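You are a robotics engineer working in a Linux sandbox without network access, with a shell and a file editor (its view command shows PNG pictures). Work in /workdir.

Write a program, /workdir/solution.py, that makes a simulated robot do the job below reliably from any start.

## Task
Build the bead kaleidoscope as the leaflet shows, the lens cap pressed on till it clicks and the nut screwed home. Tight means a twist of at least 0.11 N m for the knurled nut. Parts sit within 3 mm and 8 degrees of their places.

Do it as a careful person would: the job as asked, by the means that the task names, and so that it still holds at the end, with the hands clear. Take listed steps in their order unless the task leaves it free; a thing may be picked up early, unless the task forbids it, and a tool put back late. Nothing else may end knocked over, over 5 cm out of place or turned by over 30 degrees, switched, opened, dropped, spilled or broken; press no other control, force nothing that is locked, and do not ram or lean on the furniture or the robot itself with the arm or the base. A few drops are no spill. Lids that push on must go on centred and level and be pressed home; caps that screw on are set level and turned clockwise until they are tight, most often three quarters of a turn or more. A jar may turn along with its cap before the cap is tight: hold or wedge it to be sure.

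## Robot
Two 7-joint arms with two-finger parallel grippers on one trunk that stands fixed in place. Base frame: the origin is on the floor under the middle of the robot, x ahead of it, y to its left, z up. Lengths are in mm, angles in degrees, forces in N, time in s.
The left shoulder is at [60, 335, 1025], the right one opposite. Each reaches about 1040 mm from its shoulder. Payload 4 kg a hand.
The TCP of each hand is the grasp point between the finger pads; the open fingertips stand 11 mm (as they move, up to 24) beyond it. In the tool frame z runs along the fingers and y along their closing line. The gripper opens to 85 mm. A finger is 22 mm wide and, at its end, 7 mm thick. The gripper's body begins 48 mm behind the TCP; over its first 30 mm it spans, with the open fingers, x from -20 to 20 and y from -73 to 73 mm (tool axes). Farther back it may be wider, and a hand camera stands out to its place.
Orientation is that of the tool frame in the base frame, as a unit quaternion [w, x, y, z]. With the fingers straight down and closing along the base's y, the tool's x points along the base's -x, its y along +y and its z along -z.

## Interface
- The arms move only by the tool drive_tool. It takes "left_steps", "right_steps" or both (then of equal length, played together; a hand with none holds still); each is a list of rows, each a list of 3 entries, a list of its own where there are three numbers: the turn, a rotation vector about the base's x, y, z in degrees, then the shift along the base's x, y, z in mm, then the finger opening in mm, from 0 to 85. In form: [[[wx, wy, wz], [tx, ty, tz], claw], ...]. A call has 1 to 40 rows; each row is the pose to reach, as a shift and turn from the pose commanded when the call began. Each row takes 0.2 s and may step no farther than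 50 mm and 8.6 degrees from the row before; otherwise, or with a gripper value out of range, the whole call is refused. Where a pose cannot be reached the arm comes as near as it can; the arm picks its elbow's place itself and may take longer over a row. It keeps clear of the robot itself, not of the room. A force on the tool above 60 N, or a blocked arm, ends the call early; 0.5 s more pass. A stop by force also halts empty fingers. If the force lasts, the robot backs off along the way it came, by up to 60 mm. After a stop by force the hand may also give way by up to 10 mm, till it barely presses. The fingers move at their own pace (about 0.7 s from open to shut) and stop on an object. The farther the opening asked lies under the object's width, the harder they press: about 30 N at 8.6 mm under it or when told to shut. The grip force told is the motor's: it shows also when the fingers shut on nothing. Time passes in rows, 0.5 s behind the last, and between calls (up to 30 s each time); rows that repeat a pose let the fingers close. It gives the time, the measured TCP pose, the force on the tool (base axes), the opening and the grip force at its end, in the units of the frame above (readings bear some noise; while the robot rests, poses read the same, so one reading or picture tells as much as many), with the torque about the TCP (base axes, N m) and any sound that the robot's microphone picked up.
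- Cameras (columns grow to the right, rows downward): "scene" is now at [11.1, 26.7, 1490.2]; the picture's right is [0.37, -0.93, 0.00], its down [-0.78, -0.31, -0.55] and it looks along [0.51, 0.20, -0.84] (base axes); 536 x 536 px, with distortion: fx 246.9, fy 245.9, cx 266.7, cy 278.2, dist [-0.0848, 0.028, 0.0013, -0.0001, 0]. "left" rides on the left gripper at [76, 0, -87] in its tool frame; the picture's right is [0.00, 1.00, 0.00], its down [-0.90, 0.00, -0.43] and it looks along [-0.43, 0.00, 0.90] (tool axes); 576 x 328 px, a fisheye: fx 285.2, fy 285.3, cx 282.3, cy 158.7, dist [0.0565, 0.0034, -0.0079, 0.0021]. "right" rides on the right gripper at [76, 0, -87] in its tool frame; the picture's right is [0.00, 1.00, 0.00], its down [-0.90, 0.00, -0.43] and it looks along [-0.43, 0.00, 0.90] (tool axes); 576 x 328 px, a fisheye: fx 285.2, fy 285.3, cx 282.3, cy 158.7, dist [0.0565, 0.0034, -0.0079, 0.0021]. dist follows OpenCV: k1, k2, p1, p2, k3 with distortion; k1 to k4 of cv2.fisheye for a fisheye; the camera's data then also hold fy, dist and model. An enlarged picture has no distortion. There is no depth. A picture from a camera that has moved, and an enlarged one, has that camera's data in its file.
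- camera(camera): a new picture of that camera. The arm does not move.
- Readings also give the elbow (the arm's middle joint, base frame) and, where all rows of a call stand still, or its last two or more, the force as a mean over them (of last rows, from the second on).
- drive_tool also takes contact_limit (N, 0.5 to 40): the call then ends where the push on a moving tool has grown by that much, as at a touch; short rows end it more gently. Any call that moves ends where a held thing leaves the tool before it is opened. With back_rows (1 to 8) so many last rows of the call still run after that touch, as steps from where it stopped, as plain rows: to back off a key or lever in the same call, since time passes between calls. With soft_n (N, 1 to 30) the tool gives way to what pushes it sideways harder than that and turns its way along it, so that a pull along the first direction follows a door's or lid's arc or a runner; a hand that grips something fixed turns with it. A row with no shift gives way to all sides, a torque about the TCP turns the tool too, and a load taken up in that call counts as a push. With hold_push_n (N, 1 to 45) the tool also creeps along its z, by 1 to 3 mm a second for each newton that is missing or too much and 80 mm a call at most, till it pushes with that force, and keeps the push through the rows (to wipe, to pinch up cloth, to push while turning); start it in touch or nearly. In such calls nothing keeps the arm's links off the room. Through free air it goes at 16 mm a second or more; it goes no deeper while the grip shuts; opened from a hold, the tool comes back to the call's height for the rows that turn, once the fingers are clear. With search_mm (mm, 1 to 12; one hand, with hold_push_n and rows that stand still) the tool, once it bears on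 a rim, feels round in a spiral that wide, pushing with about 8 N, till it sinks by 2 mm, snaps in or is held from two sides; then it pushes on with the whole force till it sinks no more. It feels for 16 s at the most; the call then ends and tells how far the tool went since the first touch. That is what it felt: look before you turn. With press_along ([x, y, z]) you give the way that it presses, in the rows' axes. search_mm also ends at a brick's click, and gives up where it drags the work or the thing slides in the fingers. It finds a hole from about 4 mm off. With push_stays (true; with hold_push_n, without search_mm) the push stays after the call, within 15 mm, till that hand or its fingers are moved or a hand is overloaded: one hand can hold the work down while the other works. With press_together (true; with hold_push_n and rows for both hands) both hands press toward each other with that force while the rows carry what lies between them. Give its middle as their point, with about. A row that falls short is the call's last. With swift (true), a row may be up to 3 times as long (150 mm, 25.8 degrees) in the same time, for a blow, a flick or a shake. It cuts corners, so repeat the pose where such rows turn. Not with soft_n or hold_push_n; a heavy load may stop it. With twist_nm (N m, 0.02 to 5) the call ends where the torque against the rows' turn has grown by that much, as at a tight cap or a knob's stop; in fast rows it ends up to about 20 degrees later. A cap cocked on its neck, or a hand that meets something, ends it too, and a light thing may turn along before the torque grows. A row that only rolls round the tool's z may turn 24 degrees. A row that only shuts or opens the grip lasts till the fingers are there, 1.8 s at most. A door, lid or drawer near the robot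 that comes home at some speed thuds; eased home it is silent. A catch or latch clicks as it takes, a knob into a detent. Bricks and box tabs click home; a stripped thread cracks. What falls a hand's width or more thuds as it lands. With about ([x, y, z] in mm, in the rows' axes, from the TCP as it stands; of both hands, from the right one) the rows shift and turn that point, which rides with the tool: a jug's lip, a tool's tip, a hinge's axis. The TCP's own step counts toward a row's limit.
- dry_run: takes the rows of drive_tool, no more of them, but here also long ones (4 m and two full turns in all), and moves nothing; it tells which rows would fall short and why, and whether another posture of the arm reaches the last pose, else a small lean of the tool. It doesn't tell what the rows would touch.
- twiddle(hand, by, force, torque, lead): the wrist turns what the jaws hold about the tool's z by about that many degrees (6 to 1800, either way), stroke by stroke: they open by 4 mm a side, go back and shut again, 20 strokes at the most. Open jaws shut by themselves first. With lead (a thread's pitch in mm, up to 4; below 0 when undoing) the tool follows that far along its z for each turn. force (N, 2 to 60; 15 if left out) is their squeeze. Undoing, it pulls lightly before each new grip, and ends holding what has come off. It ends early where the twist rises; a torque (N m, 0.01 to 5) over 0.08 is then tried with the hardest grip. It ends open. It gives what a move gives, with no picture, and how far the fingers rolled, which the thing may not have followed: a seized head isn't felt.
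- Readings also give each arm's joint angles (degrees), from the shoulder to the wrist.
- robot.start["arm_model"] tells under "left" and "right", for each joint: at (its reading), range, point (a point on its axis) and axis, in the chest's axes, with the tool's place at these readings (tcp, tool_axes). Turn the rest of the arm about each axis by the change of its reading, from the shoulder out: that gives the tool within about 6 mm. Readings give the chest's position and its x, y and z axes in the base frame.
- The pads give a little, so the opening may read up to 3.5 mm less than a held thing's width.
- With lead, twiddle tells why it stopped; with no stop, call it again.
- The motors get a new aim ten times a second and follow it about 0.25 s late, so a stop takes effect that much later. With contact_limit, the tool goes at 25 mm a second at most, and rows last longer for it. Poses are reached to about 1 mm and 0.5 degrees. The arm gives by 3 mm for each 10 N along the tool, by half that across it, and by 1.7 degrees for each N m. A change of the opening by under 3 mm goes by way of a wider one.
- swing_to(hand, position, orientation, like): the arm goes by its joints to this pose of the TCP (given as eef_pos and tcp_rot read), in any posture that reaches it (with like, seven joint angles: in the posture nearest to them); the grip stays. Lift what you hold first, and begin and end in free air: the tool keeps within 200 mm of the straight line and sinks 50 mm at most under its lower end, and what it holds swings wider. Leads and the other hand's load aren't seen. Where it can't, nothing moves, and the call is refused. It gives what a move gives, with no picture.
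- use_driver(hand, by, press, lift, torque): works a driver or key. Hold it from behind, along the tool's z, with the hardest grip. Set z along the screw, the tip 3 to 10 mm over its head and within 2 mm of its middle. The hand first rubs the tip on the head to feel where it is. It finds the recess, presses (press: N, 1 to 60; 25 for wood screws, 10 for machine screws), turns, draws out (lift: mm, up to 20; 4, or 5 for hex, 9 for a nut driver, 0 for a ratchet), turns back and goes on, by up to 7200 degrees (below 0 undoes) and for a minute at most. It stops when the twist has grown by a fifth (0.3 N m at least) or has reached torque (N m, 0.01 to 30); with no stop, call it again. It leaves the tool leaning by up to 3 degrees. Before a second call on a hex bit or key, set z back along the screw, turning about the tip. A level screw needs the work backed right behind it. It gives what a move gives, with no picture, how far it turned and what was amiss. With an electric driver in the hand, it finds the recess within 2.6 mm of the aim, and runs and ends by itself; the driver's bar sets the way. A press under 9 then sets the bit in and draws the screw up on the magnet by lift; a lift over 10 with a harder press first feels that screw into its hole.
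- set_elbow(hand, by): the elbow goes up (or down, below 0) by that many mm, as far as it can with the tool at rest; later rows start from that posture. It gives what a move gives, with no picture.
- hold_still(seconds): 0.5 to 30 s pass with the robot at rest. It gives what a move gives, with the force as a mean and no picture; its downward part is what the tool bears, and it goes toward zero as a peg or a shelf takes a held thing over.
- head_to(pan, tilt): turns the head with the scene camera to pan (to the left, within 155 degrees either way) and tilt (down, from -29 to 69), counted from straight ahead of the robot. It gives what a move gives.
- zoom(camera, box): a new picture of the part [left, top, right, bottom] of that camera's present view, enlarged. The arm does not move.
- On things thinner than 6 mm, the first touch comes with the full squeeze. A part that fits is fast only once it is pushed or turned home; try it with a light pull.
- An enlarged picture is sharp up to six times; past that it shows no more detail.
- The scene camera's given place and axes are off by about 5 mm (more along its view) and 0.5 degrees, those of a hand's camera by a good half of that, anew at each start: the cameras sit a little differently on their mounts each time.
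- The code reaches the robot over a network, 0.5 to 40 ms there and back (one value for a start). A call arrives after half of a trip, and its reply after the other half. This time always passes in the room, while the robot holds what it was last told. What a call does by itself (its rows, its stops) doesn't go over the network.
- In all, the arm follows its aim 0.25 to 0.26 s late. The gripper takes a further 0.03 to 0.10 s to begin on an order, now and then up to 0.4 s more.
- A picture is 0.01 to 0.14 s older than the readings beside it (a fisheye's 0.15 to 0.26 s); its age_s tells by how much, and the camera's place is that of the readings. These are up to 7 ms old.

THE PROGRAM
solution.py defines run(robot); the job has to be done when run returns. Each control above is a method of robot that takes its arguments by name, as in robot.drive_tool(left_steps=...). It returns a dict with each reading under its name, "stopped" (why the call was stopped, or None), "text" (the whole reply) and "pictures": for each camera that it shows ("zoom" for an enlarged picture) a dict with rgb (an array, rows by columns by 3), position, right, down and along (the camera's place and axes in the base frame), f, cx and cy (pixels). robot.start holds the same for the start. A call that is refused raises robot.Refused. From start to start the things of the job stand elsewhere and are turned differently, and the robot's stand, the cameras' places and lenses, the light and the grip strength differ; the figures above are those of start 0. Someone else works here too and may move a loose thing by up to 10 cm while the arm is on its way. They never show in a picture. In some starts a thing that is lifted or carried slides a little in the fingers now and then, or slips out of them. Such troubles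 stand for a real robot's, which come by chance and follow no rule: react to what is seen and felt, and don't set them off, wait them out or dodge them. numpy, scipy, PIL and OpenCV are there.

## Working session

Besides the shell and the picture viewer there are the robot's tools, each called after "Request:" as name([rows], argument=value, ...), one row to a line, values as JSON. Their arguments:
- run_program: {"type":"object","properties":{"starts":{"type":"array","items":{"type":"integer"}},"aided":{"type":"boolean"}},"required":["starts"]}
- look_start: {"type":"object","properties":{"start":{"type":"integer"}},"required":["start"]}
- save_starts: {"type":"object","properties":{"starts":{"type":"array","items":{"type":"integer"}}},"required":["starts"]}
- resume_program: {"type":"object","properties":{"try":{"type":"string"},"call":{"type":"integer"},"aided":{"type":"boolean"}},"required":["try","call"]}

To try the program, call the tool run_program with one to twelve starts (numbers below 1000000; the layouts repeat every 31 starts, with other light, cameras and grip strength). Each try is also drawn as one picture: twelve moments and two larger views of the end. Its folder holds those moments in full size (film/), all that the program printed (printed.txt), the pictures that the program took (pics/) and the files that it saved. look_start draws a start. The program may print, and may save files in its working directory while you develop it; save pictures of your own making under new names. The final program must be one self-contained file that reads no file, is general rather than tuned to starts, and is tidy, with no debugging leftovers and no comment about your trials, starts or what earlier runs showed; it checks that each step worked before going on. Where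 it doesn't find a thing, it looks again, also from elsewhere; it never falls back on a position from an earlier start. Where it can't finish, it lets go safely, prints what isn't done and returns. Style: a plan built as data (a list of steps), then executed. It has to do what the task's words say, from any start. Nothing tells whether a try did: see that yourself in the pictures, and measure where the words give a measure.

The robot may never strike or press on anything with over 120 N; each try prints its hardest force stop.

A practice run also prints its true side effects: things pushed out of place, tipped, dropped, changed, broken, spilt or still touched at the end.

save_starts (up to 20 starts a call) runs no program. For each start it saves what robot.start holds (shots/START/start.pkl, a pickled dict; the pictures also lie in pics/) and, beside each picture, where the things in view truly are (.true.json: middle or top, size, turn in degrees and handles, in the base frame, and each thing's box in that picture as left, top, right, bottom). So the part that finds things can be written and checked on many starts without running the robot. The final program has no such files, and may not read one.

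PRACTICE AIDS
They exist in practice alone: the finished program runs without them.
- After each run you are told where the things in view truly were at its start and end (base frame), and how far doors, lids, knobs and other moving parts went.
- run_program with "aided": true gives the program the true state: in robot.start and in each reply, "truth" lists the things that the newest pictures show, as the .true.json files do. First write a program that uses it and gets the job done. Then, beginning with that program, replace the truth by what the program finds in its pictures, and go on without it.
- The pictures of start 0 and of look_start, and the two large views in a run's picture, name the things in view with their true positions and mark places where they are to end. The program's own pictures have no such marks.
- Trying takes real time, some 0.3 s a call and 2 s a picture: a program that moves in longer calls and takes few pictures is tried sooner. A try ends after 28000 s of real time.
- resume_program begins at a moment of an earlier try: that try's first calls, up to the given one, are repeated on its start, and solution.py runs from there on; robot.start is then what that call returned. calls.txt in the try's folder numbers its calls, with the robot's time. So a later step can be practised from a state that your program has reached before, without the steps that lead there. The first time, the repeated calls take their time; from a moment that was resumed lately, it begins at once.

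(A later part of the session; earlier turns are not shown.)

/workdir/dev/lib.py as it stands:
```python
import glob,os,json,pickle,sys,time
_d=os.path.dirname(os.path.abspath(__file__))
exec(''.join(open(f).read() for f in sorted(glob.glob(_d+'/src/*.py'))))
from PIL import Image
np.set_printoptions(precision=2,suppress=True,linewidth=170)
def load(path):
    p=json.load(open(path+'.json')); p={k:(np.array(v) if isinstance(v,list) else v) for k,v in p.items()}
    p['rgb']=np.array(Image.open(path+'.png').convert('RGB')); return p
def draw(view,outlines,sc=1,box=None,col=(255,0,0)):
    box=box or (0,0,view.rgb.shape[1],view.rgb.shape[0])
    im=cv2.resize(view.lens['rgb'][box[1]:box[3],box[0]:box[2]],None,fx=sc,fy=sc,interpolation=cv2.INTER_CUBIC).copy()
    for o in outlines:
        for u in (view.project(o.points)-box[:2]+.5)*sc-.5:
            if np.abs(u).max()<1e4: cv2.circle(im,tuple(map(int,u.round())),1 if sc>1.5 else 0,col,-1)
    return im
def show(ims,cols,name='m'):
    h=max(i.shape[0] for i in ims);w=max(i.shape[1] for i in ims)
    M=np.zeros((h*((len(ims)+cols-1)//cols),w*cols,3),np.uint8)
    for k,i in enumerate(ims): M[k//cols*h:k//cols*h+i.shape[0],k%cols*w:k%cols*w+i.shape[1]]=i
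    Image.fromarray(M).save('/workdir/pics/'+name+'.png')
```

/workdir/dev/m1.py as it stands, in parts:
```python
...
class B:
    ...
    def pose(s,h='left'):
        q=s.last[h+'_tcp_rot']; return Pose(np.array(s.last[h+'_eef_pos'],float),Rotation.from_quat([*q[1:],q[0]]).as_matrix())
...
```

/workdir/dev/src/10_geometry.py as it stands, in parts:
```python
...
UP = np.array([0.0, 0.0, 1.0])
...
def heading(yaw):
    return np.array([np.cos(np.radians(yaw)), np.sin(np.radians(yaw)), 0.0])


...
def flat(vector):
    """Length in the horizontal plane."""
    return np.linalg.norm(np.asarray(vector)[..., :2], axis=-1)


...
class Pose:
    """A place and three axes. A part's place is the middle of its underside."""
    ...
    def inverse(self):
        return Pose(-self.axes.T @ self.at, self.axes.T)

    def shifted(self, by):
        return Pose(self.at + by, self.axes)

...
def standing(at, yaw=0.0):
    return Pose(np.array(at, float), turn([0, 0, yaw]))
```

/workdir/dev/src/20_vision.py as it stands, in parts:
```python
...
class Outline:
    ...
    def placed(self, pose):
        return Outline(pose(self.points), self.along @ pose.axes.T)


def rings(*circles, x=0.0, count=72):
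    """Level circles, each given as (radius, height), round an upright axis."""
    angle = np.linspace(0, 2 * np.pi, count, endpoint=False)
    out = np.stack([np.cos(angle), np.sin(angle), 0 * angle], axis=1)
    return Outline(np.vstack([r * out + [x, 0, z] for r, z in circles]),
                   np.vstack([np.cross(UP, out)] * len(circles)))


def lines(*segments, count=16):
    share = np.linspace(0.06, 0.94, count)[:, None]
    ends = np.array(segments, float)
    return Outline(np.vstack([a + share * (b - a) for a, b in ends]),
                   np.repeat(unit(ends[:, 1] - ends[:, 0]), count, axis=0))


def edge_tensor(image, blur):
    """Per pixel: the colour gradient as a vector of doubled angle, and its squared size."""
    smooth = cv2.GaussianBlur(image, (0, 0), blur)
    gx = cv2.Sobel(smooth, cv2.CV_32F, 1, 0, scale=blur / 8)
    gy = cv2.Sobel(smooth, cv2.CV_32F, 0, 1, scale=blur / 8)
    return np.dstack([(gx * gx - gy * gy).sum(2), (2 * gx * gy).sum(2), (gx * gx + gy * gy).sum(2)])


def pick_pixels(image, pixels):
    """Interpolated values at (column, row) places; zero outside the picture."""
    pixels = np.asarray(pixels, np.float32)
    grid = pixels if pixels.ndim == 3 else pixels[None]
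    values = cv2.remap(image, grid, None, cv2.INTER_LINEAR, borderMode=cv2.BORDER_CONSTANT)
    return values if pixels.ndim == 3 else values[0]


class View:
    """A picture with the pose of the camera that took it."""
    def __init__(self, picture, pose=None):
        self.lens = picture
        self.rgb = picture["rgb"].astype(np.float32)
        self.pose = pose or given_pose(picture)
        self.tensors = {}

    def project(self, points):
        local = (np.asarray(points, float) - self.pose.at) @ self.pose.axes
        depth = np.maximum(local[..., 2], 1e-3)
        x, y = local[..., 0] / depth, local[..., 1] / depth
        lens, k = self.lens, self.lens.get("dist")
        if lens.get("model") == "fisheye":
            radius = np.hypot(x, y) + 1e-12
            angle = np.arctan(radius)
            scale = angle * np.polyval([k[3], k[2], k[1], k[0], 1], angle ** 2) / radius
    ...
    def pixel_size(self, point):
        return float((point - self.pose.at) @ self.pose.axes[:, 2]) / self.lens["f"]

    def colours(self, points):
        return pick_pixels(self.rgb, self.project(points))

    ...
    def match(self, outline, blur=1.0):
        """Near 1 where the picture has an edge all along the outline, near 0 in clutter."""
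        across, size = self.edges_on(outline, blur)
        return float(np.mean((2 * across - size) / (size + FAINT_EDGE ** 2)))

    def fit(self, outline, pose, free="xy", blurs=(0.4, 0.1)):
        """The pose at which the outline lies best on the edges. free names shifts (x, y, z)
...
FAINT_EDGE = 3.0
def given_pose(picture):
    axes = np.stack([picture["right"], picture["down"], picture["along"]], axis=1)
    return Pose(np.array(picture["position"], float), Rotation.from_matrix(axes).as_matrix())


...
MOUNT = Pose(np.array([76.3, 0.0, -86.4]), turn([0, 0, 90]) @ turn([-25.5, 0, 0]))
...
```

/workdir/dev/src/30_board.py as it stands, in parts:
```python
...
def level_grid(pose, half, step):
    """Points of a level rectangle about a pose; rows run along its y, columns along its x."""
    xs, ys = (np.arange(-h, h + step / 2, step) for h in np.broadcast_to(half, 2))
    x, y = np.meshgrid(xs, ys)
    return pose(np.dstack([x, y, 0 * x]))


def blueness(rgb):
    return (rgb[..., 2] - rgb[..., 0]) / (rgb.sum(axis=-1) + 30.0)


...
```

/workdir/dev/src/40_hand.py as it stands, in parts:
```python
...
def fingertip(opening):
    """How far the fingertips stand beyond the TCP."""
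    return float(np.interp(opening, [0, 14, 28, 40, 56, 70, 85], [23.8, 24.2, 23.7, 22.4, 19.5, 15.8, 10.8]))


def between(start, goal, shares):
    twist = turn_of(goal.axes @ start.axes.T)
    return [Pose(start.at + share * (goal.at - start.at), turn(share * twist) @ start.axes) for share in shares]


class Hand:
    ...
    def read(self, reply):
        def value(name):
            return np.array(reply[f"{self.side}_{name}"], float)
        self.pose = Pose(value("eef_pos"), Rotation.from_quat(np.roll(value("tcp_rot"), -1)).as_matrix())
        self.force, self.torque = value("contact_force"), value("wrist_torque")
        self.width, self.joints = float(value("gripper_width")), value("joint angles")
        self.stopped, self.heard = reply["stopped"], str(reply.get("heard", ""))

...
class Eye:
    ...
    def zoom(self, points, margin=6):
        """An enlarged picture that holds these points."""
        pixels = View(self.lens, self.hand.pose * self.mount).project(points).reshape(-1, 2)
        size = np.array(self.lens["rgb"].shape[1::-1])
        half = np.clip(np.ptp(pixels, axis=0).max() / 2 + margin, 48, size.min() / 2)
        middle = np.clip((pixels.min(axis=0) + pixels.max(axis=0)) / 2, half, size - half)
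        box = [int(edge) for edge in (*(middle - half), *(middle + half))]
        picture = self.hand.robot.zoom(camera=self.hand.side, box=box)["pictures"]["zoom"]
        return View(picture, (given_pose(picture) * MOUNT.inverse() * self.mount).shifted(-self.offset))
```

View /workdir/pics/m.png

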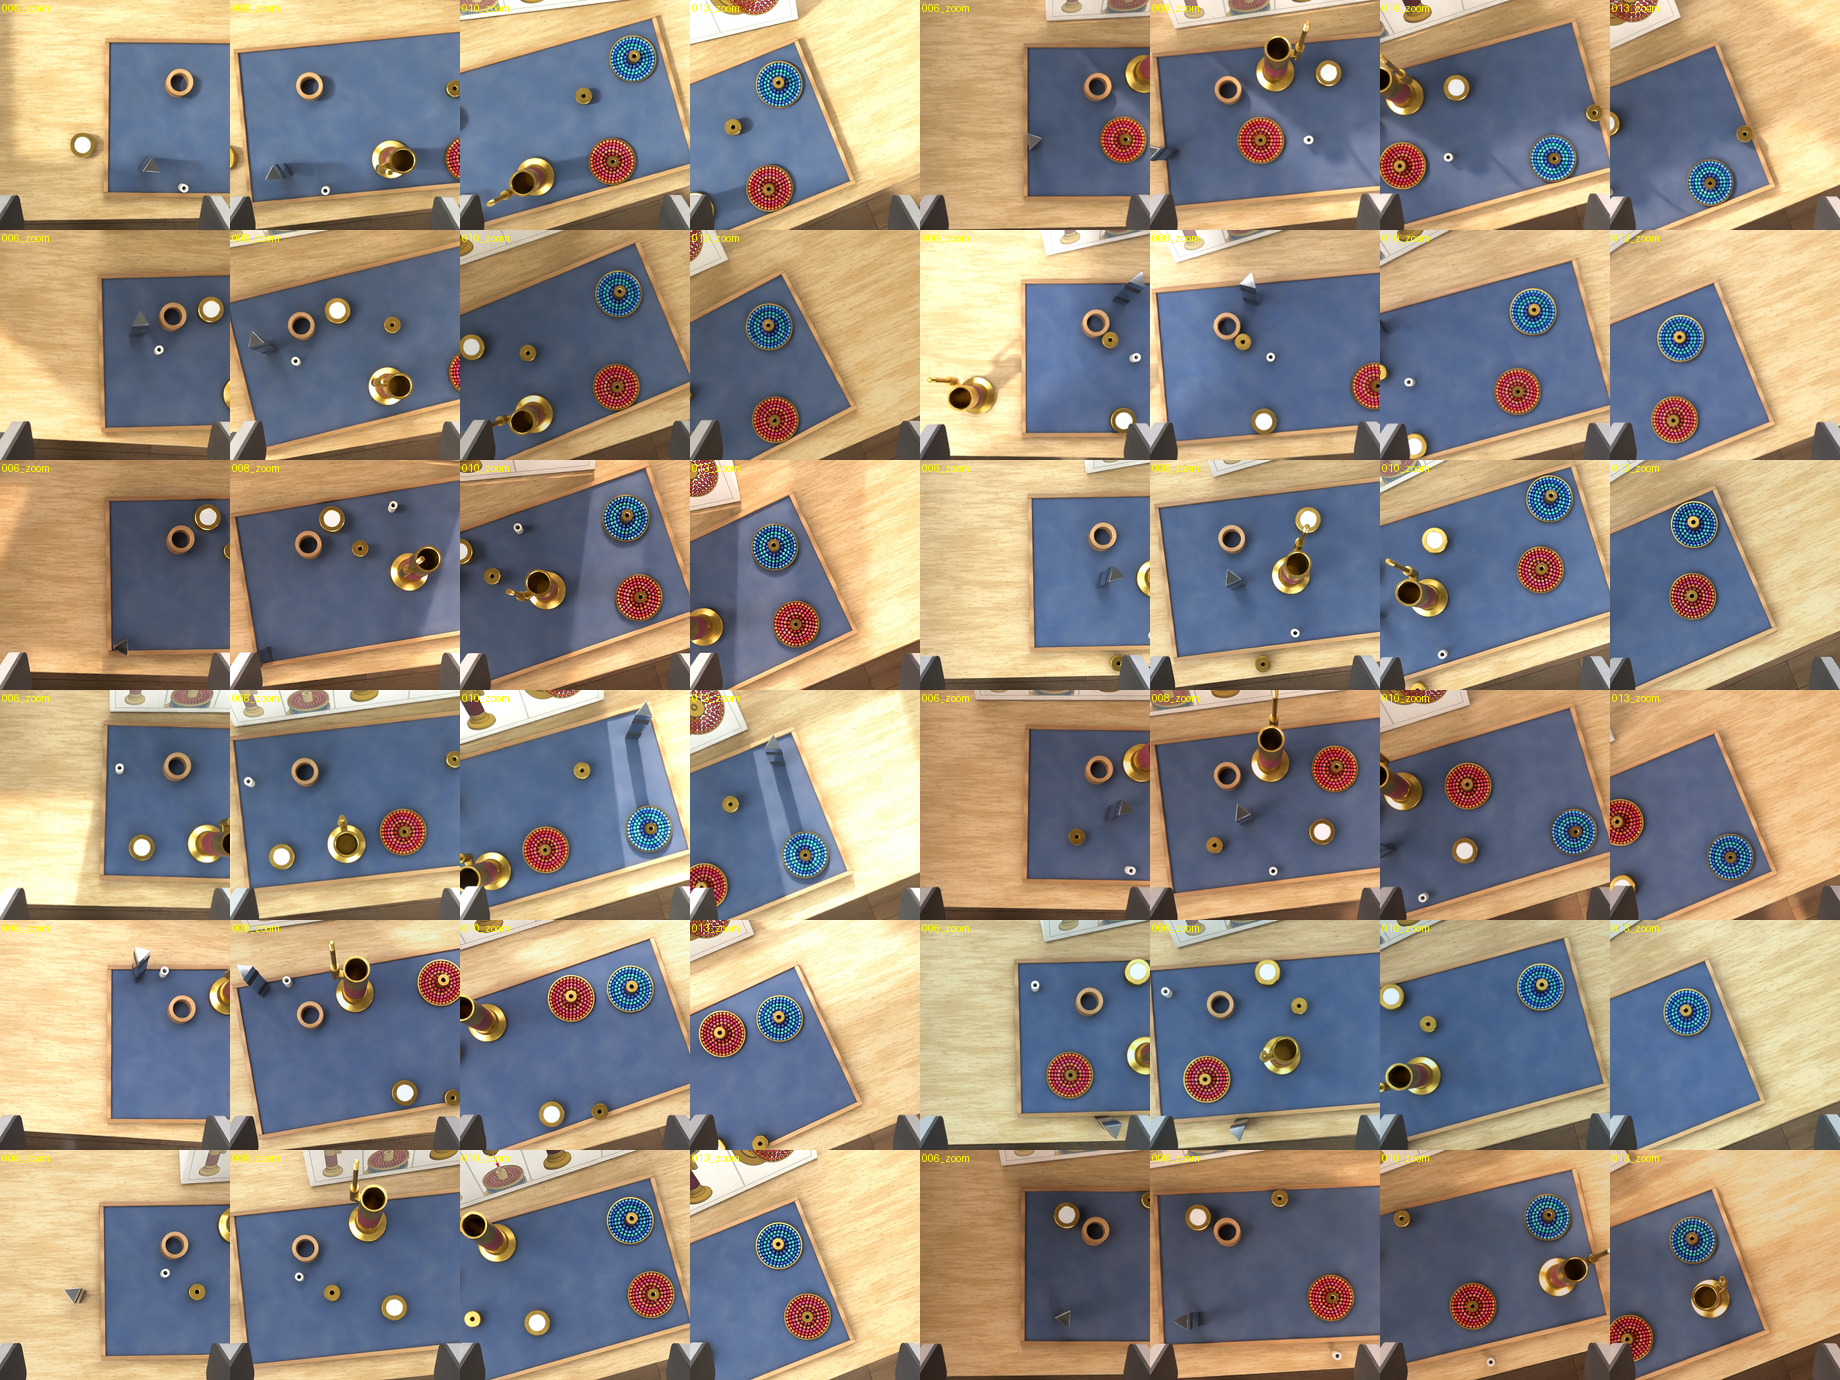

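```bash
cd /workdir/dev; mkdir -p data; for d in ../runs/010_start3 ../runs/011_start*; do s=${d##*start}; mkdir -p data/sv$s; cp $d/view*.pkl $d/board.pkl data/sv$s/; done
cat >> lib.py <<'E'
def lv(path):
    d=pickle.load(open(path,'rb')); p=dict(d['lens']); p['rgb']=cv2.imdecode(d['png'],1)
    v=View(p,Pose(d['at'],d['axes'])); v.truth=d['truth']; v.tcp=Pose(*d['tcp']); v.width=d['width']; v.call=d.get('call'); return v
def true_pose(t):
    at=np.array([*t['centre'][:2],t['foot_top_z'][0]],float)
    if 'prism' in t['name']: at-=3.3*heading(t['yaw'])
    if 'tube' in t['name']: at-=1.85*heading(t['yaw'])
    return standing(at,t['yaw'])
E
python3 - <<'E'
from lib import *
ims=[]
for s in (3,5,6,7,9,10,11,12,13,14,15,17,19):
    vs=[lv(f) for f in sorted(glob.glob(f'data/sv{s}/view*.pkl'))]
    row=[]
    for n,z in (('mirror prism',78),('spacer collar',14),('knurled nut',15),('lens cap',12),('kaleidoscope tube',99)):
        p=true_pose(vs[-1].truth[n]).at+UP*z
        v=min(vs,key=lambda v:np.linalg.norm(v.project(p)-288))
        ims.append(v.colours(level_grid(standing(p),35,.5)).astype(np.uint8))
ims=[ims[r*5+c] for c in range(5) for r in range(13)]
show(ims,13)
E
```

```text
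(no output)
```

View /workdir/pics/m.png

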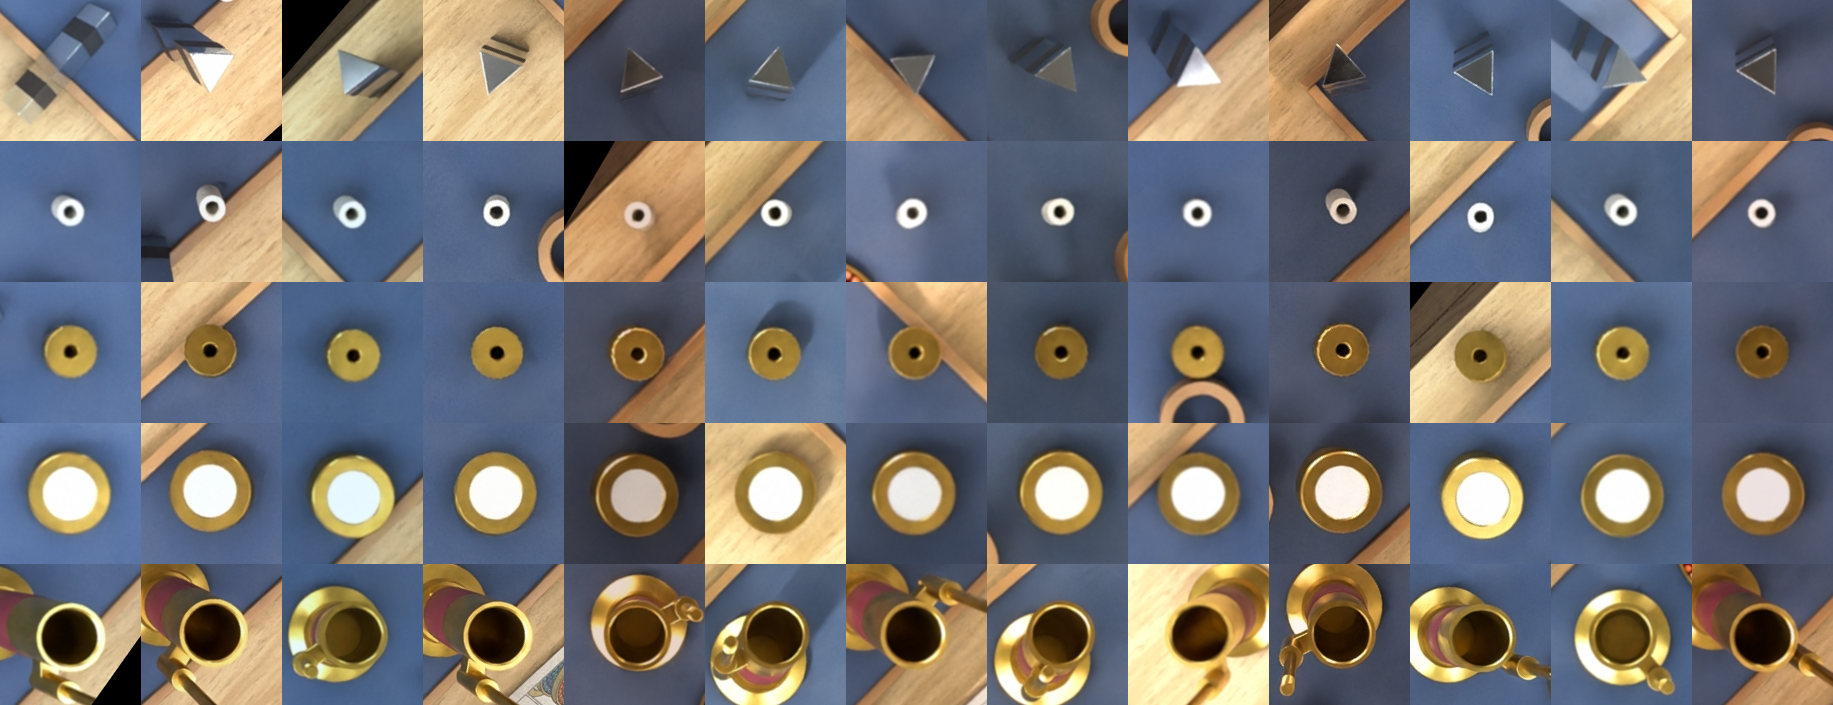

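```bash
cd /workdir/dev; cat > src/35_parts.py <<'E'
# ---------------------------------------------------------------- the parts

AXLE_OFFSET = 28.6
TUBE_HEIGHT, AXLE_HEIGHT = 99.0, 157.0
PRISM_RADIUS, PRISM_LENGTH = 13.1, 78.0


def triangle(height):
    corners = [PRISM_RADIUS * heading(yaw) + height * UP for yaw in (0, 120, 240)]
    return lines(*zip(corners, corners[1:] + corners[:1]))


def colour_between(view, pose, inner, outer, height):
    """Mean colour of a level annulus."""
    return view.colours(pose(rings(*((r, height) for r in np.linspace(inner, outer, 6))).points)).mean(axis=0)


def brass_with_dark_hole(hole, inner, outer, height):
    def looks(view, pose):
        face, dark = colour_between(view, pose, inner, outer, height), colour_between(view, pose, 0, hole, height)
        return blueness(face) < -0.14 and dark.sum() < 0.8 * face.sum()
    return looks


def white_with_dark_hole(view, pose):
    face, dark = colour_between(view, pose, 4.6, 5.6, 14), colour_between(view, pose, 0, 2, 14)
    return abs(blueness(face)) < 0.13 and dark.sum() < 0.8 * face.sum()


def white_in_brass(view, pose):
    lens, rim = colour_between(view, pose, 0, 11, 12), colour_between(view, pose, 15, 19, 12)
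    return lens[2] > rim[2] + 25 and blueness(rim) < -0.1


def blue_beads(view, pose):
    return blueness(colour_between(view, pose, 18, 33, 6)) > 0


def red_beads(view, pose):
    red, green, blue = colour_between(view, pose, 18, 33, 6)
    return red > 1.4 * max(green, blue)


def anything(view, pose):
    return True


@dataclass(eq=False)
class Part:
    name: str
    radius: float
    height: float
    face: Outline          # edges that lie in one level plane: what is searched for
    outline: Outline       # all edges seen from above: what is measured by
    looks: object          # tells by colour whether an outline found is this part
    yaws: tuple = (0,)


WHEEL_FACE = rings((38, 5), (36, 5))
WHEEL_OUTLINE = WHEEL_FACE + rings((9, 17), (4.25, 17), (3.3, 16.1))
TUBE = Part("tube", 31, TUBE_HEIGHT, rings((17.2, 99), (14.4, 99)), rings((17.2, 99), (15.2, 99), (14.05, 97.8)),
            brass_with_dark_hole(11, 15.2, 16.6, 99))
PRISM = Part("mirror prism", PRISM_RADIUS, PRISM_LENGTH, triangle(PRISM_LENGTH), triangle(PRISM_LENGTH),
             anything, tuple(range(0, 120, 6)))
CAP = Part("lens cap", 20.5, 12, rings((20.4, 12), (13.3, 12)),
           rings((20.5, 11), (19.6, 12), (13.8, 12), (13.1, 11.3)), white_in_brass)
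COLLAR = Part("spacer collar", 6.5, 14, rings((6.5, 14), (3.5, 14)),
              rings((6.5, 14), (4.1, 14), (3.3, 13.2)), white_with_dark_hole)
BLUE_WHEEL = Part("blue wheel", 38, 17, WHEEL_FACE, WHEEL_OUTLINE, blue_beads)
RED_WHEEL = Part("red wheel", 38, 17, WHEEL_FACE, WHEEL_OUTLINE, red_beads)
NUT = Part("knurled nut", 13, 15, rings((12.8, 15), (3.5, 15)),
           rings((12.95, 14.2), (12.15, 15), (4.28, 15), (3.35, 14.1)), brass_with_dark_hole(2, 6, 11, 15))
RING = Part("wooden ring", 23, 16, rings((23, 16), (15.5, 16)), rings((23, 16), (15.5, 16)), anything)


def search(view, face, yaws, middle, half, count):
    """The best few standing poses of a level outline within half mm of middle, best first."""
    level = face.points[:, 2].mean()
    step = max(0.3, view.pixel_size(middle + level * UP))
    reach = int(flat(face.points).max() / step) + 2
    grid = level_grid(standing(middle + level * UP), step * (int(half / step) + reach), step)
    c, s, size = cv2.split(edge_tensor(view.colours(grid), 1.2))
    c, s = c / (size + FAINT_EDGE ** 2), s / (size + FAINT_EDGE ** 2)
    scores = []
    for yaw in yaws:
        turned = face.placed(standing([0, 0, 0], yaw))
        columns, rows = (np.round(turned.points[:, :2] / step).astype(int) + reach).T
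        dx, dy = turned.along[:, :2].T
        kernel = np.zeros((2, 2 * reach + 1, 2 * reach + 1), np.float32)
        np.add.at(kernel, (0, rows, columns), dy * dy - dx * dx)
        np.add.at(kernel, (1, rows, columns), -2 * dx * dy)
        scores.append(cv2.matchTemplate(c, kernel[0], cv2.TM_CCORR) + cv2.matchTemplate(s, kernel[1], cv2.TM_CCORR))
    score, which = np.max(scores, axis=0) / len(face.points), np.argmax(scores, axis=0)
    found = []
    for _ in range(count):
        row, column = np.unravel_index(score.argmax(), score.shape)
        found.append((float(score[row, column]),
                      standing(grid[row + reach, column + reach] - level * UP, yaws[which[row, column]])))
        cv2.circle(score, (int(column), int(row)), int(6 / step), -1, -1)
    return found
E
cat > d1.py <<'E'
from lib import *
N={'kaleidoscope tube':TUBE,'mirror prism':PRISM,'lens cap':CAP,'spacer collar':COLLAR,'blue bead wheel':BLUE_WHEEL,'red bead wheel':RED_WHEEL,'knurled nut':NUT}
for d in sorted(glob.glob('data/sv*')):
    vs=[lv(f) for f in sorted(glob.glob(d+'/view*.pkl'))]; out=[]; t0=time.time()
    for n,P in N.items():
        tp=true_pose(vs[-1].truth[n]); good=[];bad=[]
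        for v in vs:
            ax=v.pose.axes[:,2]; mid=v.pose.at+ax*(739-v.pose.at[2])/ax[2]
            for q,p in search(v,P.face,P.yaws,mid,230,4):
                ok=P.looks(v,p); e=flat(p.at-tp.at)
                if e<9: good.append((round(q,2),ok))
                elif ok: bad.append(round(q,2))
        out.append('%s %s|%s'%(P.name.split()[-1][:3],','.join('%.2f%s'%(q,''if ok else '!') for q,ok in good),max(bad,default=0)))
    print(d[7:],*out,round(time.time()-t0),sep='  ')
E
python3 d1.py
```

```text
10  tub 0.83,0.84,0.48|0.86  pri 0.86,0.82|0.74  cap 0.95,0.57|0  col 0.98,0.98|0.41  whe 0.80,0.56,0.78,0.52|0.29  whe 0.90,0.57,0.91,0.56|0  nut 0.79,0.96,0.96|0.61  6
11  tub 0.90|0.85  pri 0.85,0.71|0.79  cap 0.98,0.98,0.56,0.52!,0.52|0  col 0.97,0.98|0  whe 0.86,0.58,0.55,0.88,0.57,0.53,0.50|0  whe 0.79,0.50,0.49,0.45,0.75,0.50,0.48,0.43,0.76|0  nut 0.90,0.94|0.57  5
12  tub 0.81,0.84|0.85  pri 0.84,0.84|0.8  cap 0.97,0.58,0.99,0.98,0.54|0  col 0.98,0.98|0.4  whe 0.90,0.54,0.53,0.89,0.54,0.53|0.39  whe 0.78,0.81|0  nut 0.96,0.95|0.58  5
13  tub 0.81|0.85  pri 0.82,0.93|0.74  cap 0.82,0.96,0.67,0.55,0.55,0.42!|0  col 0.98,0.98,0.99|0  whe 0.91,0.62,0.59,0.95,0.60,0.57|0  whe 0.51,0.35,0.75,0.72|0  nut 0.96,0.97|0.64  6
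14  tub 0.83,0.80,0.52|0.82  pri 0.75|0.73  cap 0.96,0.58,0.98|0  col 0.94,0.98|0.44  whe 0.75,0.55,0.78,0.52|0.56  whe 0.72,0.75|0  nut 0.95,0.95|0.57  5
15  tub 0.85,0.93|0.84  pri 0.82,0.89|0.79  cap 0.92,0.98,0.57|0  col 0.98,0.98|0.39  whe 0.84,0.56,0.88,0.60|0.29  whe 0.91,0.56,0.91,0.57|0  nut 0.73,0.94|0.55  6
17  tub 0.80,0.41!|0.83  pri 0.86,0.73|0.8  cap 0.98,0.98|0  col 0.98,0.97|0  whe 0.88,0.57,0.90,0.57,0.53|0.59  whe 0.77,0.54,0.52,0.45,0.78|0  nut 0.82,0.96,0.97|0.51  7
19  tub 0.95|0.84  pri 0.75,0.88|0.78  cap 0.97,0.98,0.53,0.53!,0.50!,0.43,0.36!|0  col 0.95,0.99,0.98|0  whe 0.76,0.53,0.77,0.57,0.54|0.29  whe 0.90,0.55,0.52,0.51,0.93,0.57,0.58|0.33  nut 0.95,0.94|0.62  5
3  tub 0.95!,0.98!|0  pri |0.75  cap 0.98,0.99,0.59!,0.99,0.61,0.56!,0.55!|0  col 0.96,0.98,0.97|0.81  whe 0.92,0.59,0.92,0.59,0.56|0.32  whe 0.83,0.56,0.85|0  nut 0.98,0.98,0.48!|0.53  5
5  tub 0.93|0.86  pri 0.90,0.91,0.71|0.72  cap 0.98,0.99,0.56!,0.54!,0.52!|0  col 0.96,0.96|0.4  whe 0.88,0.57,0.87,0.57|0.3  whe 0.79,0.49,0.36,0.88,0.54,0.91,0.53|0.36  nut 0.91,0.93,0.87|0.6  5
6  tub 0.81,0.98|0  pri 0.92,0.93|0.73  cap 0.98,0.61!,0.98,0.96,0.62!|0  col 0.98,0.98|0  whe 0.95,0.62,0.58,0.54,0.96,0.60,0.58,0.55|0  whe 0.78,0.54,0.50,0.48,0.80,0.53,0.52|0  nut 0.97,0.96|0.56  5
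7  tub 0.94,0.97|0.85  pri 0.95|0.71  cap 0.99,0.99|0  col 0.98,0.99|0  whe 0.92,0.57,0.53,0.93,0.58,0.55|0.29  whe 0.76,0.76|0  nut 0.98,0.98,0.98|0.59  5
9  tub 0.86,0.52,0.39,0.84,0.64,0.47,0.44|0.81  pri 0.79,0.82|0.72  cap 0.97,0.51,0.98|0  col 0.94,0.98|0  whe 0.81,0.55,0.86,0.58,0.52|0.31  whe 0.77,0.52,0.51,0.48,0.76,0.53,0.59|0  nut 0.92,0.94|0.62  6
```

```bash
cd /workdir/dev; cat > d2.py <<'E'
from lib import *
ims=[];P=PRISM
for d in sorted(glob.glob('data/sv*')):
    vs=[lv(f) for f in sorted(glob.glob(d+'/view*.pkl'))]; tp=true_pose(vs[-1].truth['mirror prism']); c=[]
    for v in vs:
        ax=v.pose.axes[:,2]; mid=v.pose.at+ax*(739-v.pose.at[2])/ax[2]
        c+=[(q,p,v) for q,p in search(v,P.face,P.yaws,mid,230,4)]
    for q,p,v in sorted(c,key=lambda x:-x[0])[:7]:
        g=level_grid(standing(p.at+UP*78),25,.4); im=v.colours(g).astype(np.uint8).copy()
        for u in (p(P.face.points)-g[0,0])[::3,:2]/.4: cv2.circle(im,tuple(map(int,u.round())),0,(255,0,0),-1)
        cv2.putText(im,'%.2f'%q,(2,12),0,.45,(0,255,0) if flat(p.at-tp.at)<9 else (255,0,255)); ims.append(im)
show(ims,14)
E
python3 d2.py
```

```text
(no output)
```

View /workdir/pics/m.png

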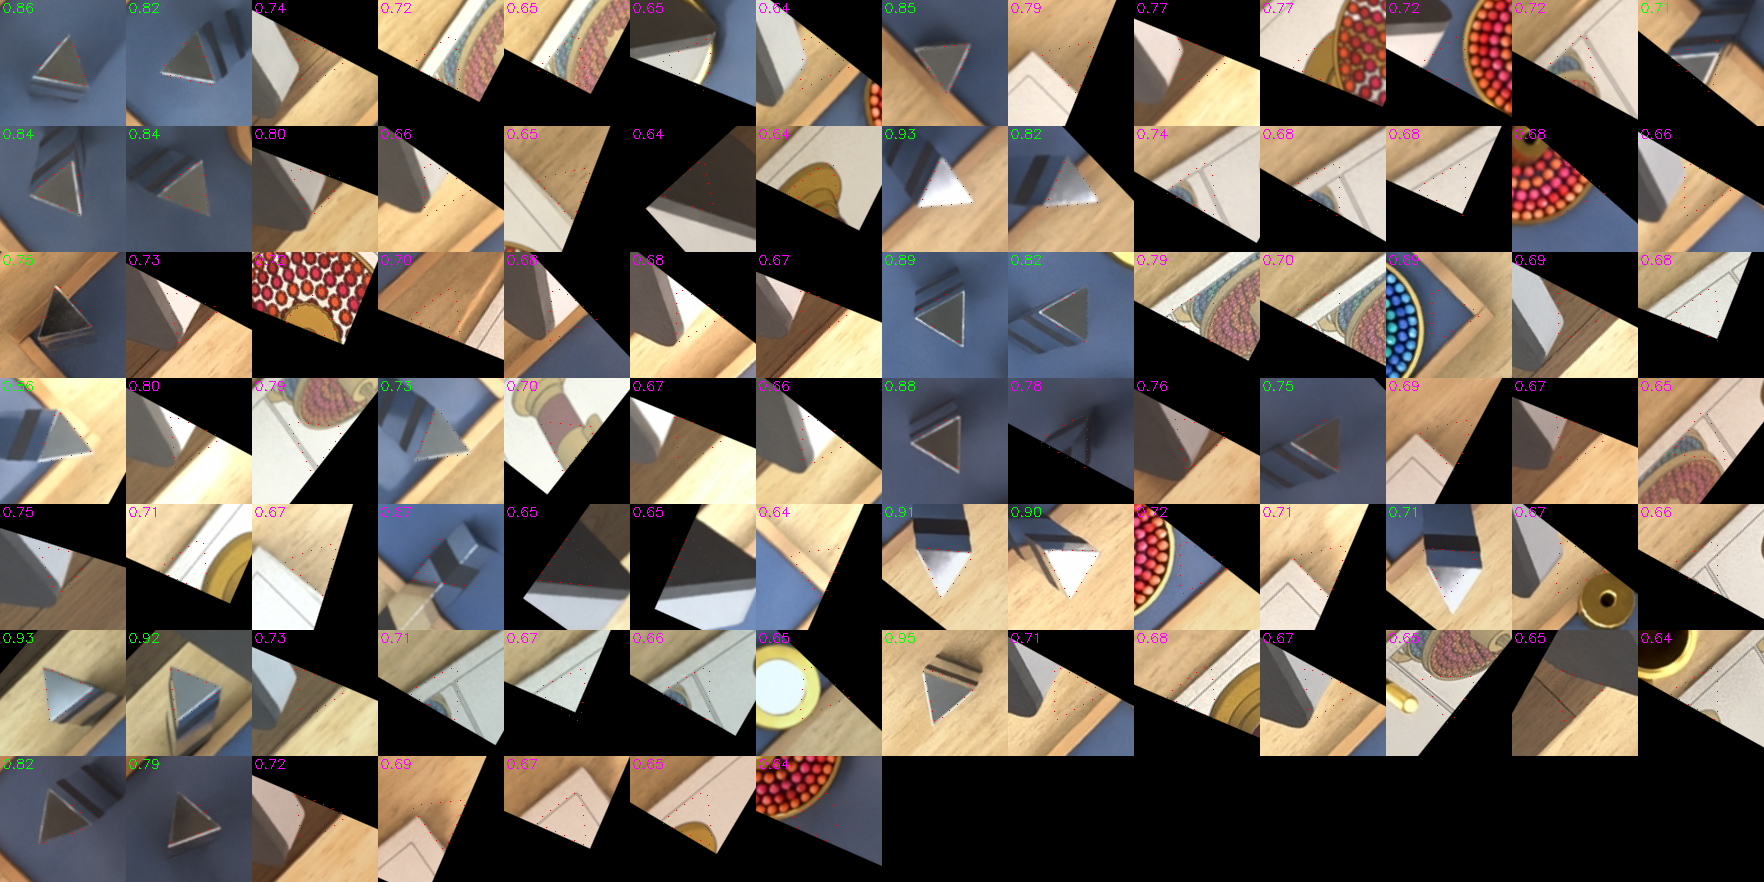

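```bash
cd /workdir/dev; python3 - <<'E'
s=open('src/20_vision.py').read()
s=s.replace('''        self.tensors = {}
''','''        self.tensors = {}
        self.clear = cv2.erode(np.ones(self.rgb.shape[:2], np.float32), np.ones((9, 9)), borderValue=0)

    def hide(self, corners):
        """Leave out of searches what lies behind this convex body."""
        cv2.fillConvexPoly(self.clear, cv2.convexHull(self.project(corners).astype(np.int32)), 0)

    def shows(self, points):
        return pick_pixels(self.clear, self.project(points))
''')
open('src/20_vision.py','w').write(s)
s=open('src/35_parts.py').read()
s=s.replace('''    c, s = c / (size + FAINT_EDGE ** 2), s / (size + FAINT_EDGE ** 2)
''','''    weight = view.shows(grid) / (size + FAINT_EDGE ** 2)
    c, s = c * weight, s * weight
''')
s=s.replace('''def brass_with_dark_hole(hole, inner, outer, height):
    def looks(view, pose):
        face, dark = colour_between(view, pose, inner, outer, height), colour_between(view, pose, 0, hole, height)
        return blueness(face) < -0.14 and dark.sum() < 0.8 * face.sum()
    return looks
''','''def on_wide_foot(view, pose):
    foot = rings((31, 3))
    return view.match(foot.placed(view.fit(foot, pose, "xy", (1.0,))), 1.5) > 0.3


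def plain_grey(view, pose):
    colours = view.colours(pose(rings((2, PRISM_LENGTH), (4, PRISM_LENGTH)).points))
    return abs(blueness(colours.mean(axis=0))) < 0.14 and colours.std(axis=0).mean() < 25


def brass_with_dark_hole(view, pose):
    face, dark = colour_between(view, pose, 6, 11, 15), colour_between(view, pose, 0, 2, 15)
    return blueness(face) < -0.12 and dark.sum() < 0.85 * face.sum()
''').replace("brass_with_dark_hole(11, 15.2, 16.6, 99))","on_wide_foot)").replace("brass_with_dark_hole(2, 6, 11, 15))","brass_with_dark_hole)").replace("             anything, tuple(","             plain_grey, tuple(")
open('src/35_parts.py','w').write(s)
s=open('src/40_hand.py').read()
s=s.replace('''        return View(picture, (given_pose(picture) * MOUNT.inverse() * self.mount).shifted(-self.offset))
''','''        view = View(picture, (given_pose(picture) * MOUNT.inverse() * self.mount).shifted(-self.offset))
        for finger in finger_corners(self.hand.width):
            view.hide(self.hand.pose(finger))
        return view
''')
s=s.replace('''def between(''','''def finger_corners(opening):
    corners = np.array([[x, opening / 2 + y, z] for x in (-12.5, 12.5) for y, z in
                        ((-1.5, -40), (-1.5, fingertip(opening) + 1.5), (9, fingertip(opening) + 1.5), (24, -40))])
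    return corners, corners * [1, -1, 1]


def between(''')
open('src/40_hand.py','w').write(s)
s=open('lib.py').read()
s=s.replace("v.call=d.get('call'); return v","v.call=d.get('call'); [v.hide(v.tcp(f)) for f in finger_corners(v.width)]; return v")
open('lib.py','w').write(s)
s=open('d1.py').read()
s=s.replace("if e<9: good","if e<5 and q>.6: good").replace("elif ok:","elif ok and e>9:")
open('d1.py','w').write(s)
E
python3 d1.py; python3 - <<'E'
from lib import *
v=lv('data/sv3/view001.pkl'); show([(v.rgb*(.5+.5*v.clear[...,None])).astype(np.uint8)],1)
E
```

```text
10  tub 0.83,0.84|0.86  pri 0.86,0.82|0.63  cap 0.95|0  col 0.98,0.98|0  whe 0.80,0.78|0.29  whe 0.90,0.91|0  nut 0.78,0.96,0.96|0.61  8
11  tub 0.90|0.66  pri 0.85|0.64  cap 0.98,0.98|0  col 0.97,0.98|0  whe 0.86,0.88|0  whe 0.79,0.75,0.64|0  nut 0.90,0.94|0.57  7
12  tub 0.81,0.84|0.85  pri 0.84,0.84|0.59  cap 0.97,0.99,0.89|0  col 0.98,0.98|0.32  whe 0.90,0.89|0.3  whe 0.78,0.81|0  nut 0.96,0.95|0.58  7
13  tub 0.81|0.85  pri 0.82,0.93|0.63  cap 0.63,0.96|0  col 0.98,0.98,0.99|0  whe 0.91,0.95|0  whe 0.75,0.72|0  nut 0.96,0.97|0.64  7
14  tub 0.83,0.80|0.84  pri 0.75|0.57  cap 0.96,0.98|0  col 0.94,0.98|0.32  whe 0.75,0.78|0.56  whe 0.72,0.75|0  nut 0.95,0.95|0.57  8
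15  tub 0.85,0.93|0  pri 0.82,0.89|0  cap 0.92,0.98|0  col 0.98,0.98|0  whe 0.84,0.88|0.29  whe 0.91,0.91|0  nut 0.94|0.57  9
17  tub 0.80|0.89  pri 0.86,0.73|0.58  cap 0.98,0.98|0  col 0.98,0.97|0.45  whe 0.88,0.90|0.59  whe 0.77,0.78|0  nut 0.79,0.96,0.97|0.51  8
19  tub 0.95|0.84  pri 0.75,0.88|0.59  cap 0.97,0.98|0  col 0.95,0.99,0.98|0  whe 0.76,0.77|0.29  whe 0.90,0.93|0.36  nut 0.95,0.94|0.57  8
3  tub 0.95,0.98|0.7  pri |0.67  cap 0.98,0.99,0.99|0  col 0.96,0.98,0.97|0.81  whe 0.92,0.92|0.32  whe 0.83,0.85|0  nut 0.98,0.98|0.53  7
5  tub 0.93|0.86  pri 0.90,0.91|0.59  cap 0.98,0.99|0  col 0.96,0.96|0  whe 0.88,0.87|0.3  whe 0.71,0.88,0.91|0  nut 0.83,0.93,0.80|0.6  7
6  tub 0.81,0.98|0.84  pri 0.92,0.93|0.57  cap 0.89,0.98,0.87|0  col 0.98,0.98|0  whe 0.95,0.96|0  whe 0.78,0.80|0  nut 0.97,0.96|0.6  6
7  tub 0.94,0.90|0.85  pri 0.95|0.6  cap 0.99,0.99|0  col 0.98,0.99|0  whe 0.92,0.93|0.29  whe 0.76,0.76|0  nut 0.98,0.98,0.98|0.59  9
9  tub 0.86,0.84,0.64|0.81  pri 0.79,0.82|0.58  cap 0.97,0.98|0  col 0.94,0.98|0.32  whe 0.81,0.86|0.31  whe 0.77,0.76|0  nut 0.92,0.94|0.62  9
```

View /workdir/pics/m.png

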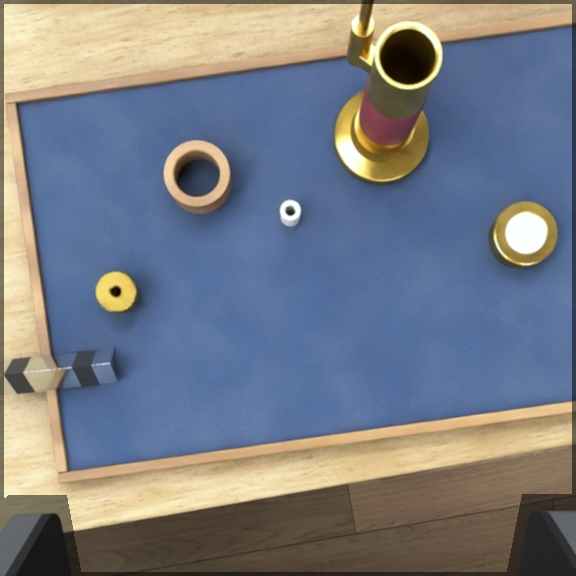

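```bash
cd /workdir/dev; cat > d2.py <<'E'
from lib import *
ims=[];P=TUBE
for d in sorted(glob.glob('data/sv*')):
    vs=[lv(f) for f in sorted(glob.glob(d+'/view*.pkl'))]; tp=true_pose(vs[-1].truth['kaleidoscope tube']); c=[]
    for v in vs:
        ax=v.pose.axes[:,2]; mid=v.pose.at+ax*(739-v.pose.at[2])/ax[2]
        c+=[(q,p,v) for q,p in search(v,P.face,P.yaws,mid,230,4)]
    for q,p,v in sorted(c,key=lambda x:-x[0])[:5]:
        g=level_grid(standing(p.at+UP*99),45,.5); im=v.colours(g).astype(np.uint8).copy()
        o=P.face+rings((31,3)); pts=p(o.points); pts=v.pose.at+(pts-v.pose.at)*((g[0,0,2]-v.pose.at[2])/(pts[:,2]-v.pose.at[2]))[:,None]
        for u in (pts-g[0,0])[::2,:2]/.5: cv2.circle(im,tuple(map(int,u.round())),0,(255,0,0),-1)
        cv2.putText(im,'%.2f %d %.2f'%(q,P.looks(v,p),v.match(rings((31,3)).placed(p),1.5)),(2,12),0,.45,(0,255,0) if flat(p.at-tp.at)<9 else (255,0,255)); ims.append(im)
show(ims,10)
E
python3 d2.py
```

```text
(no output)
```

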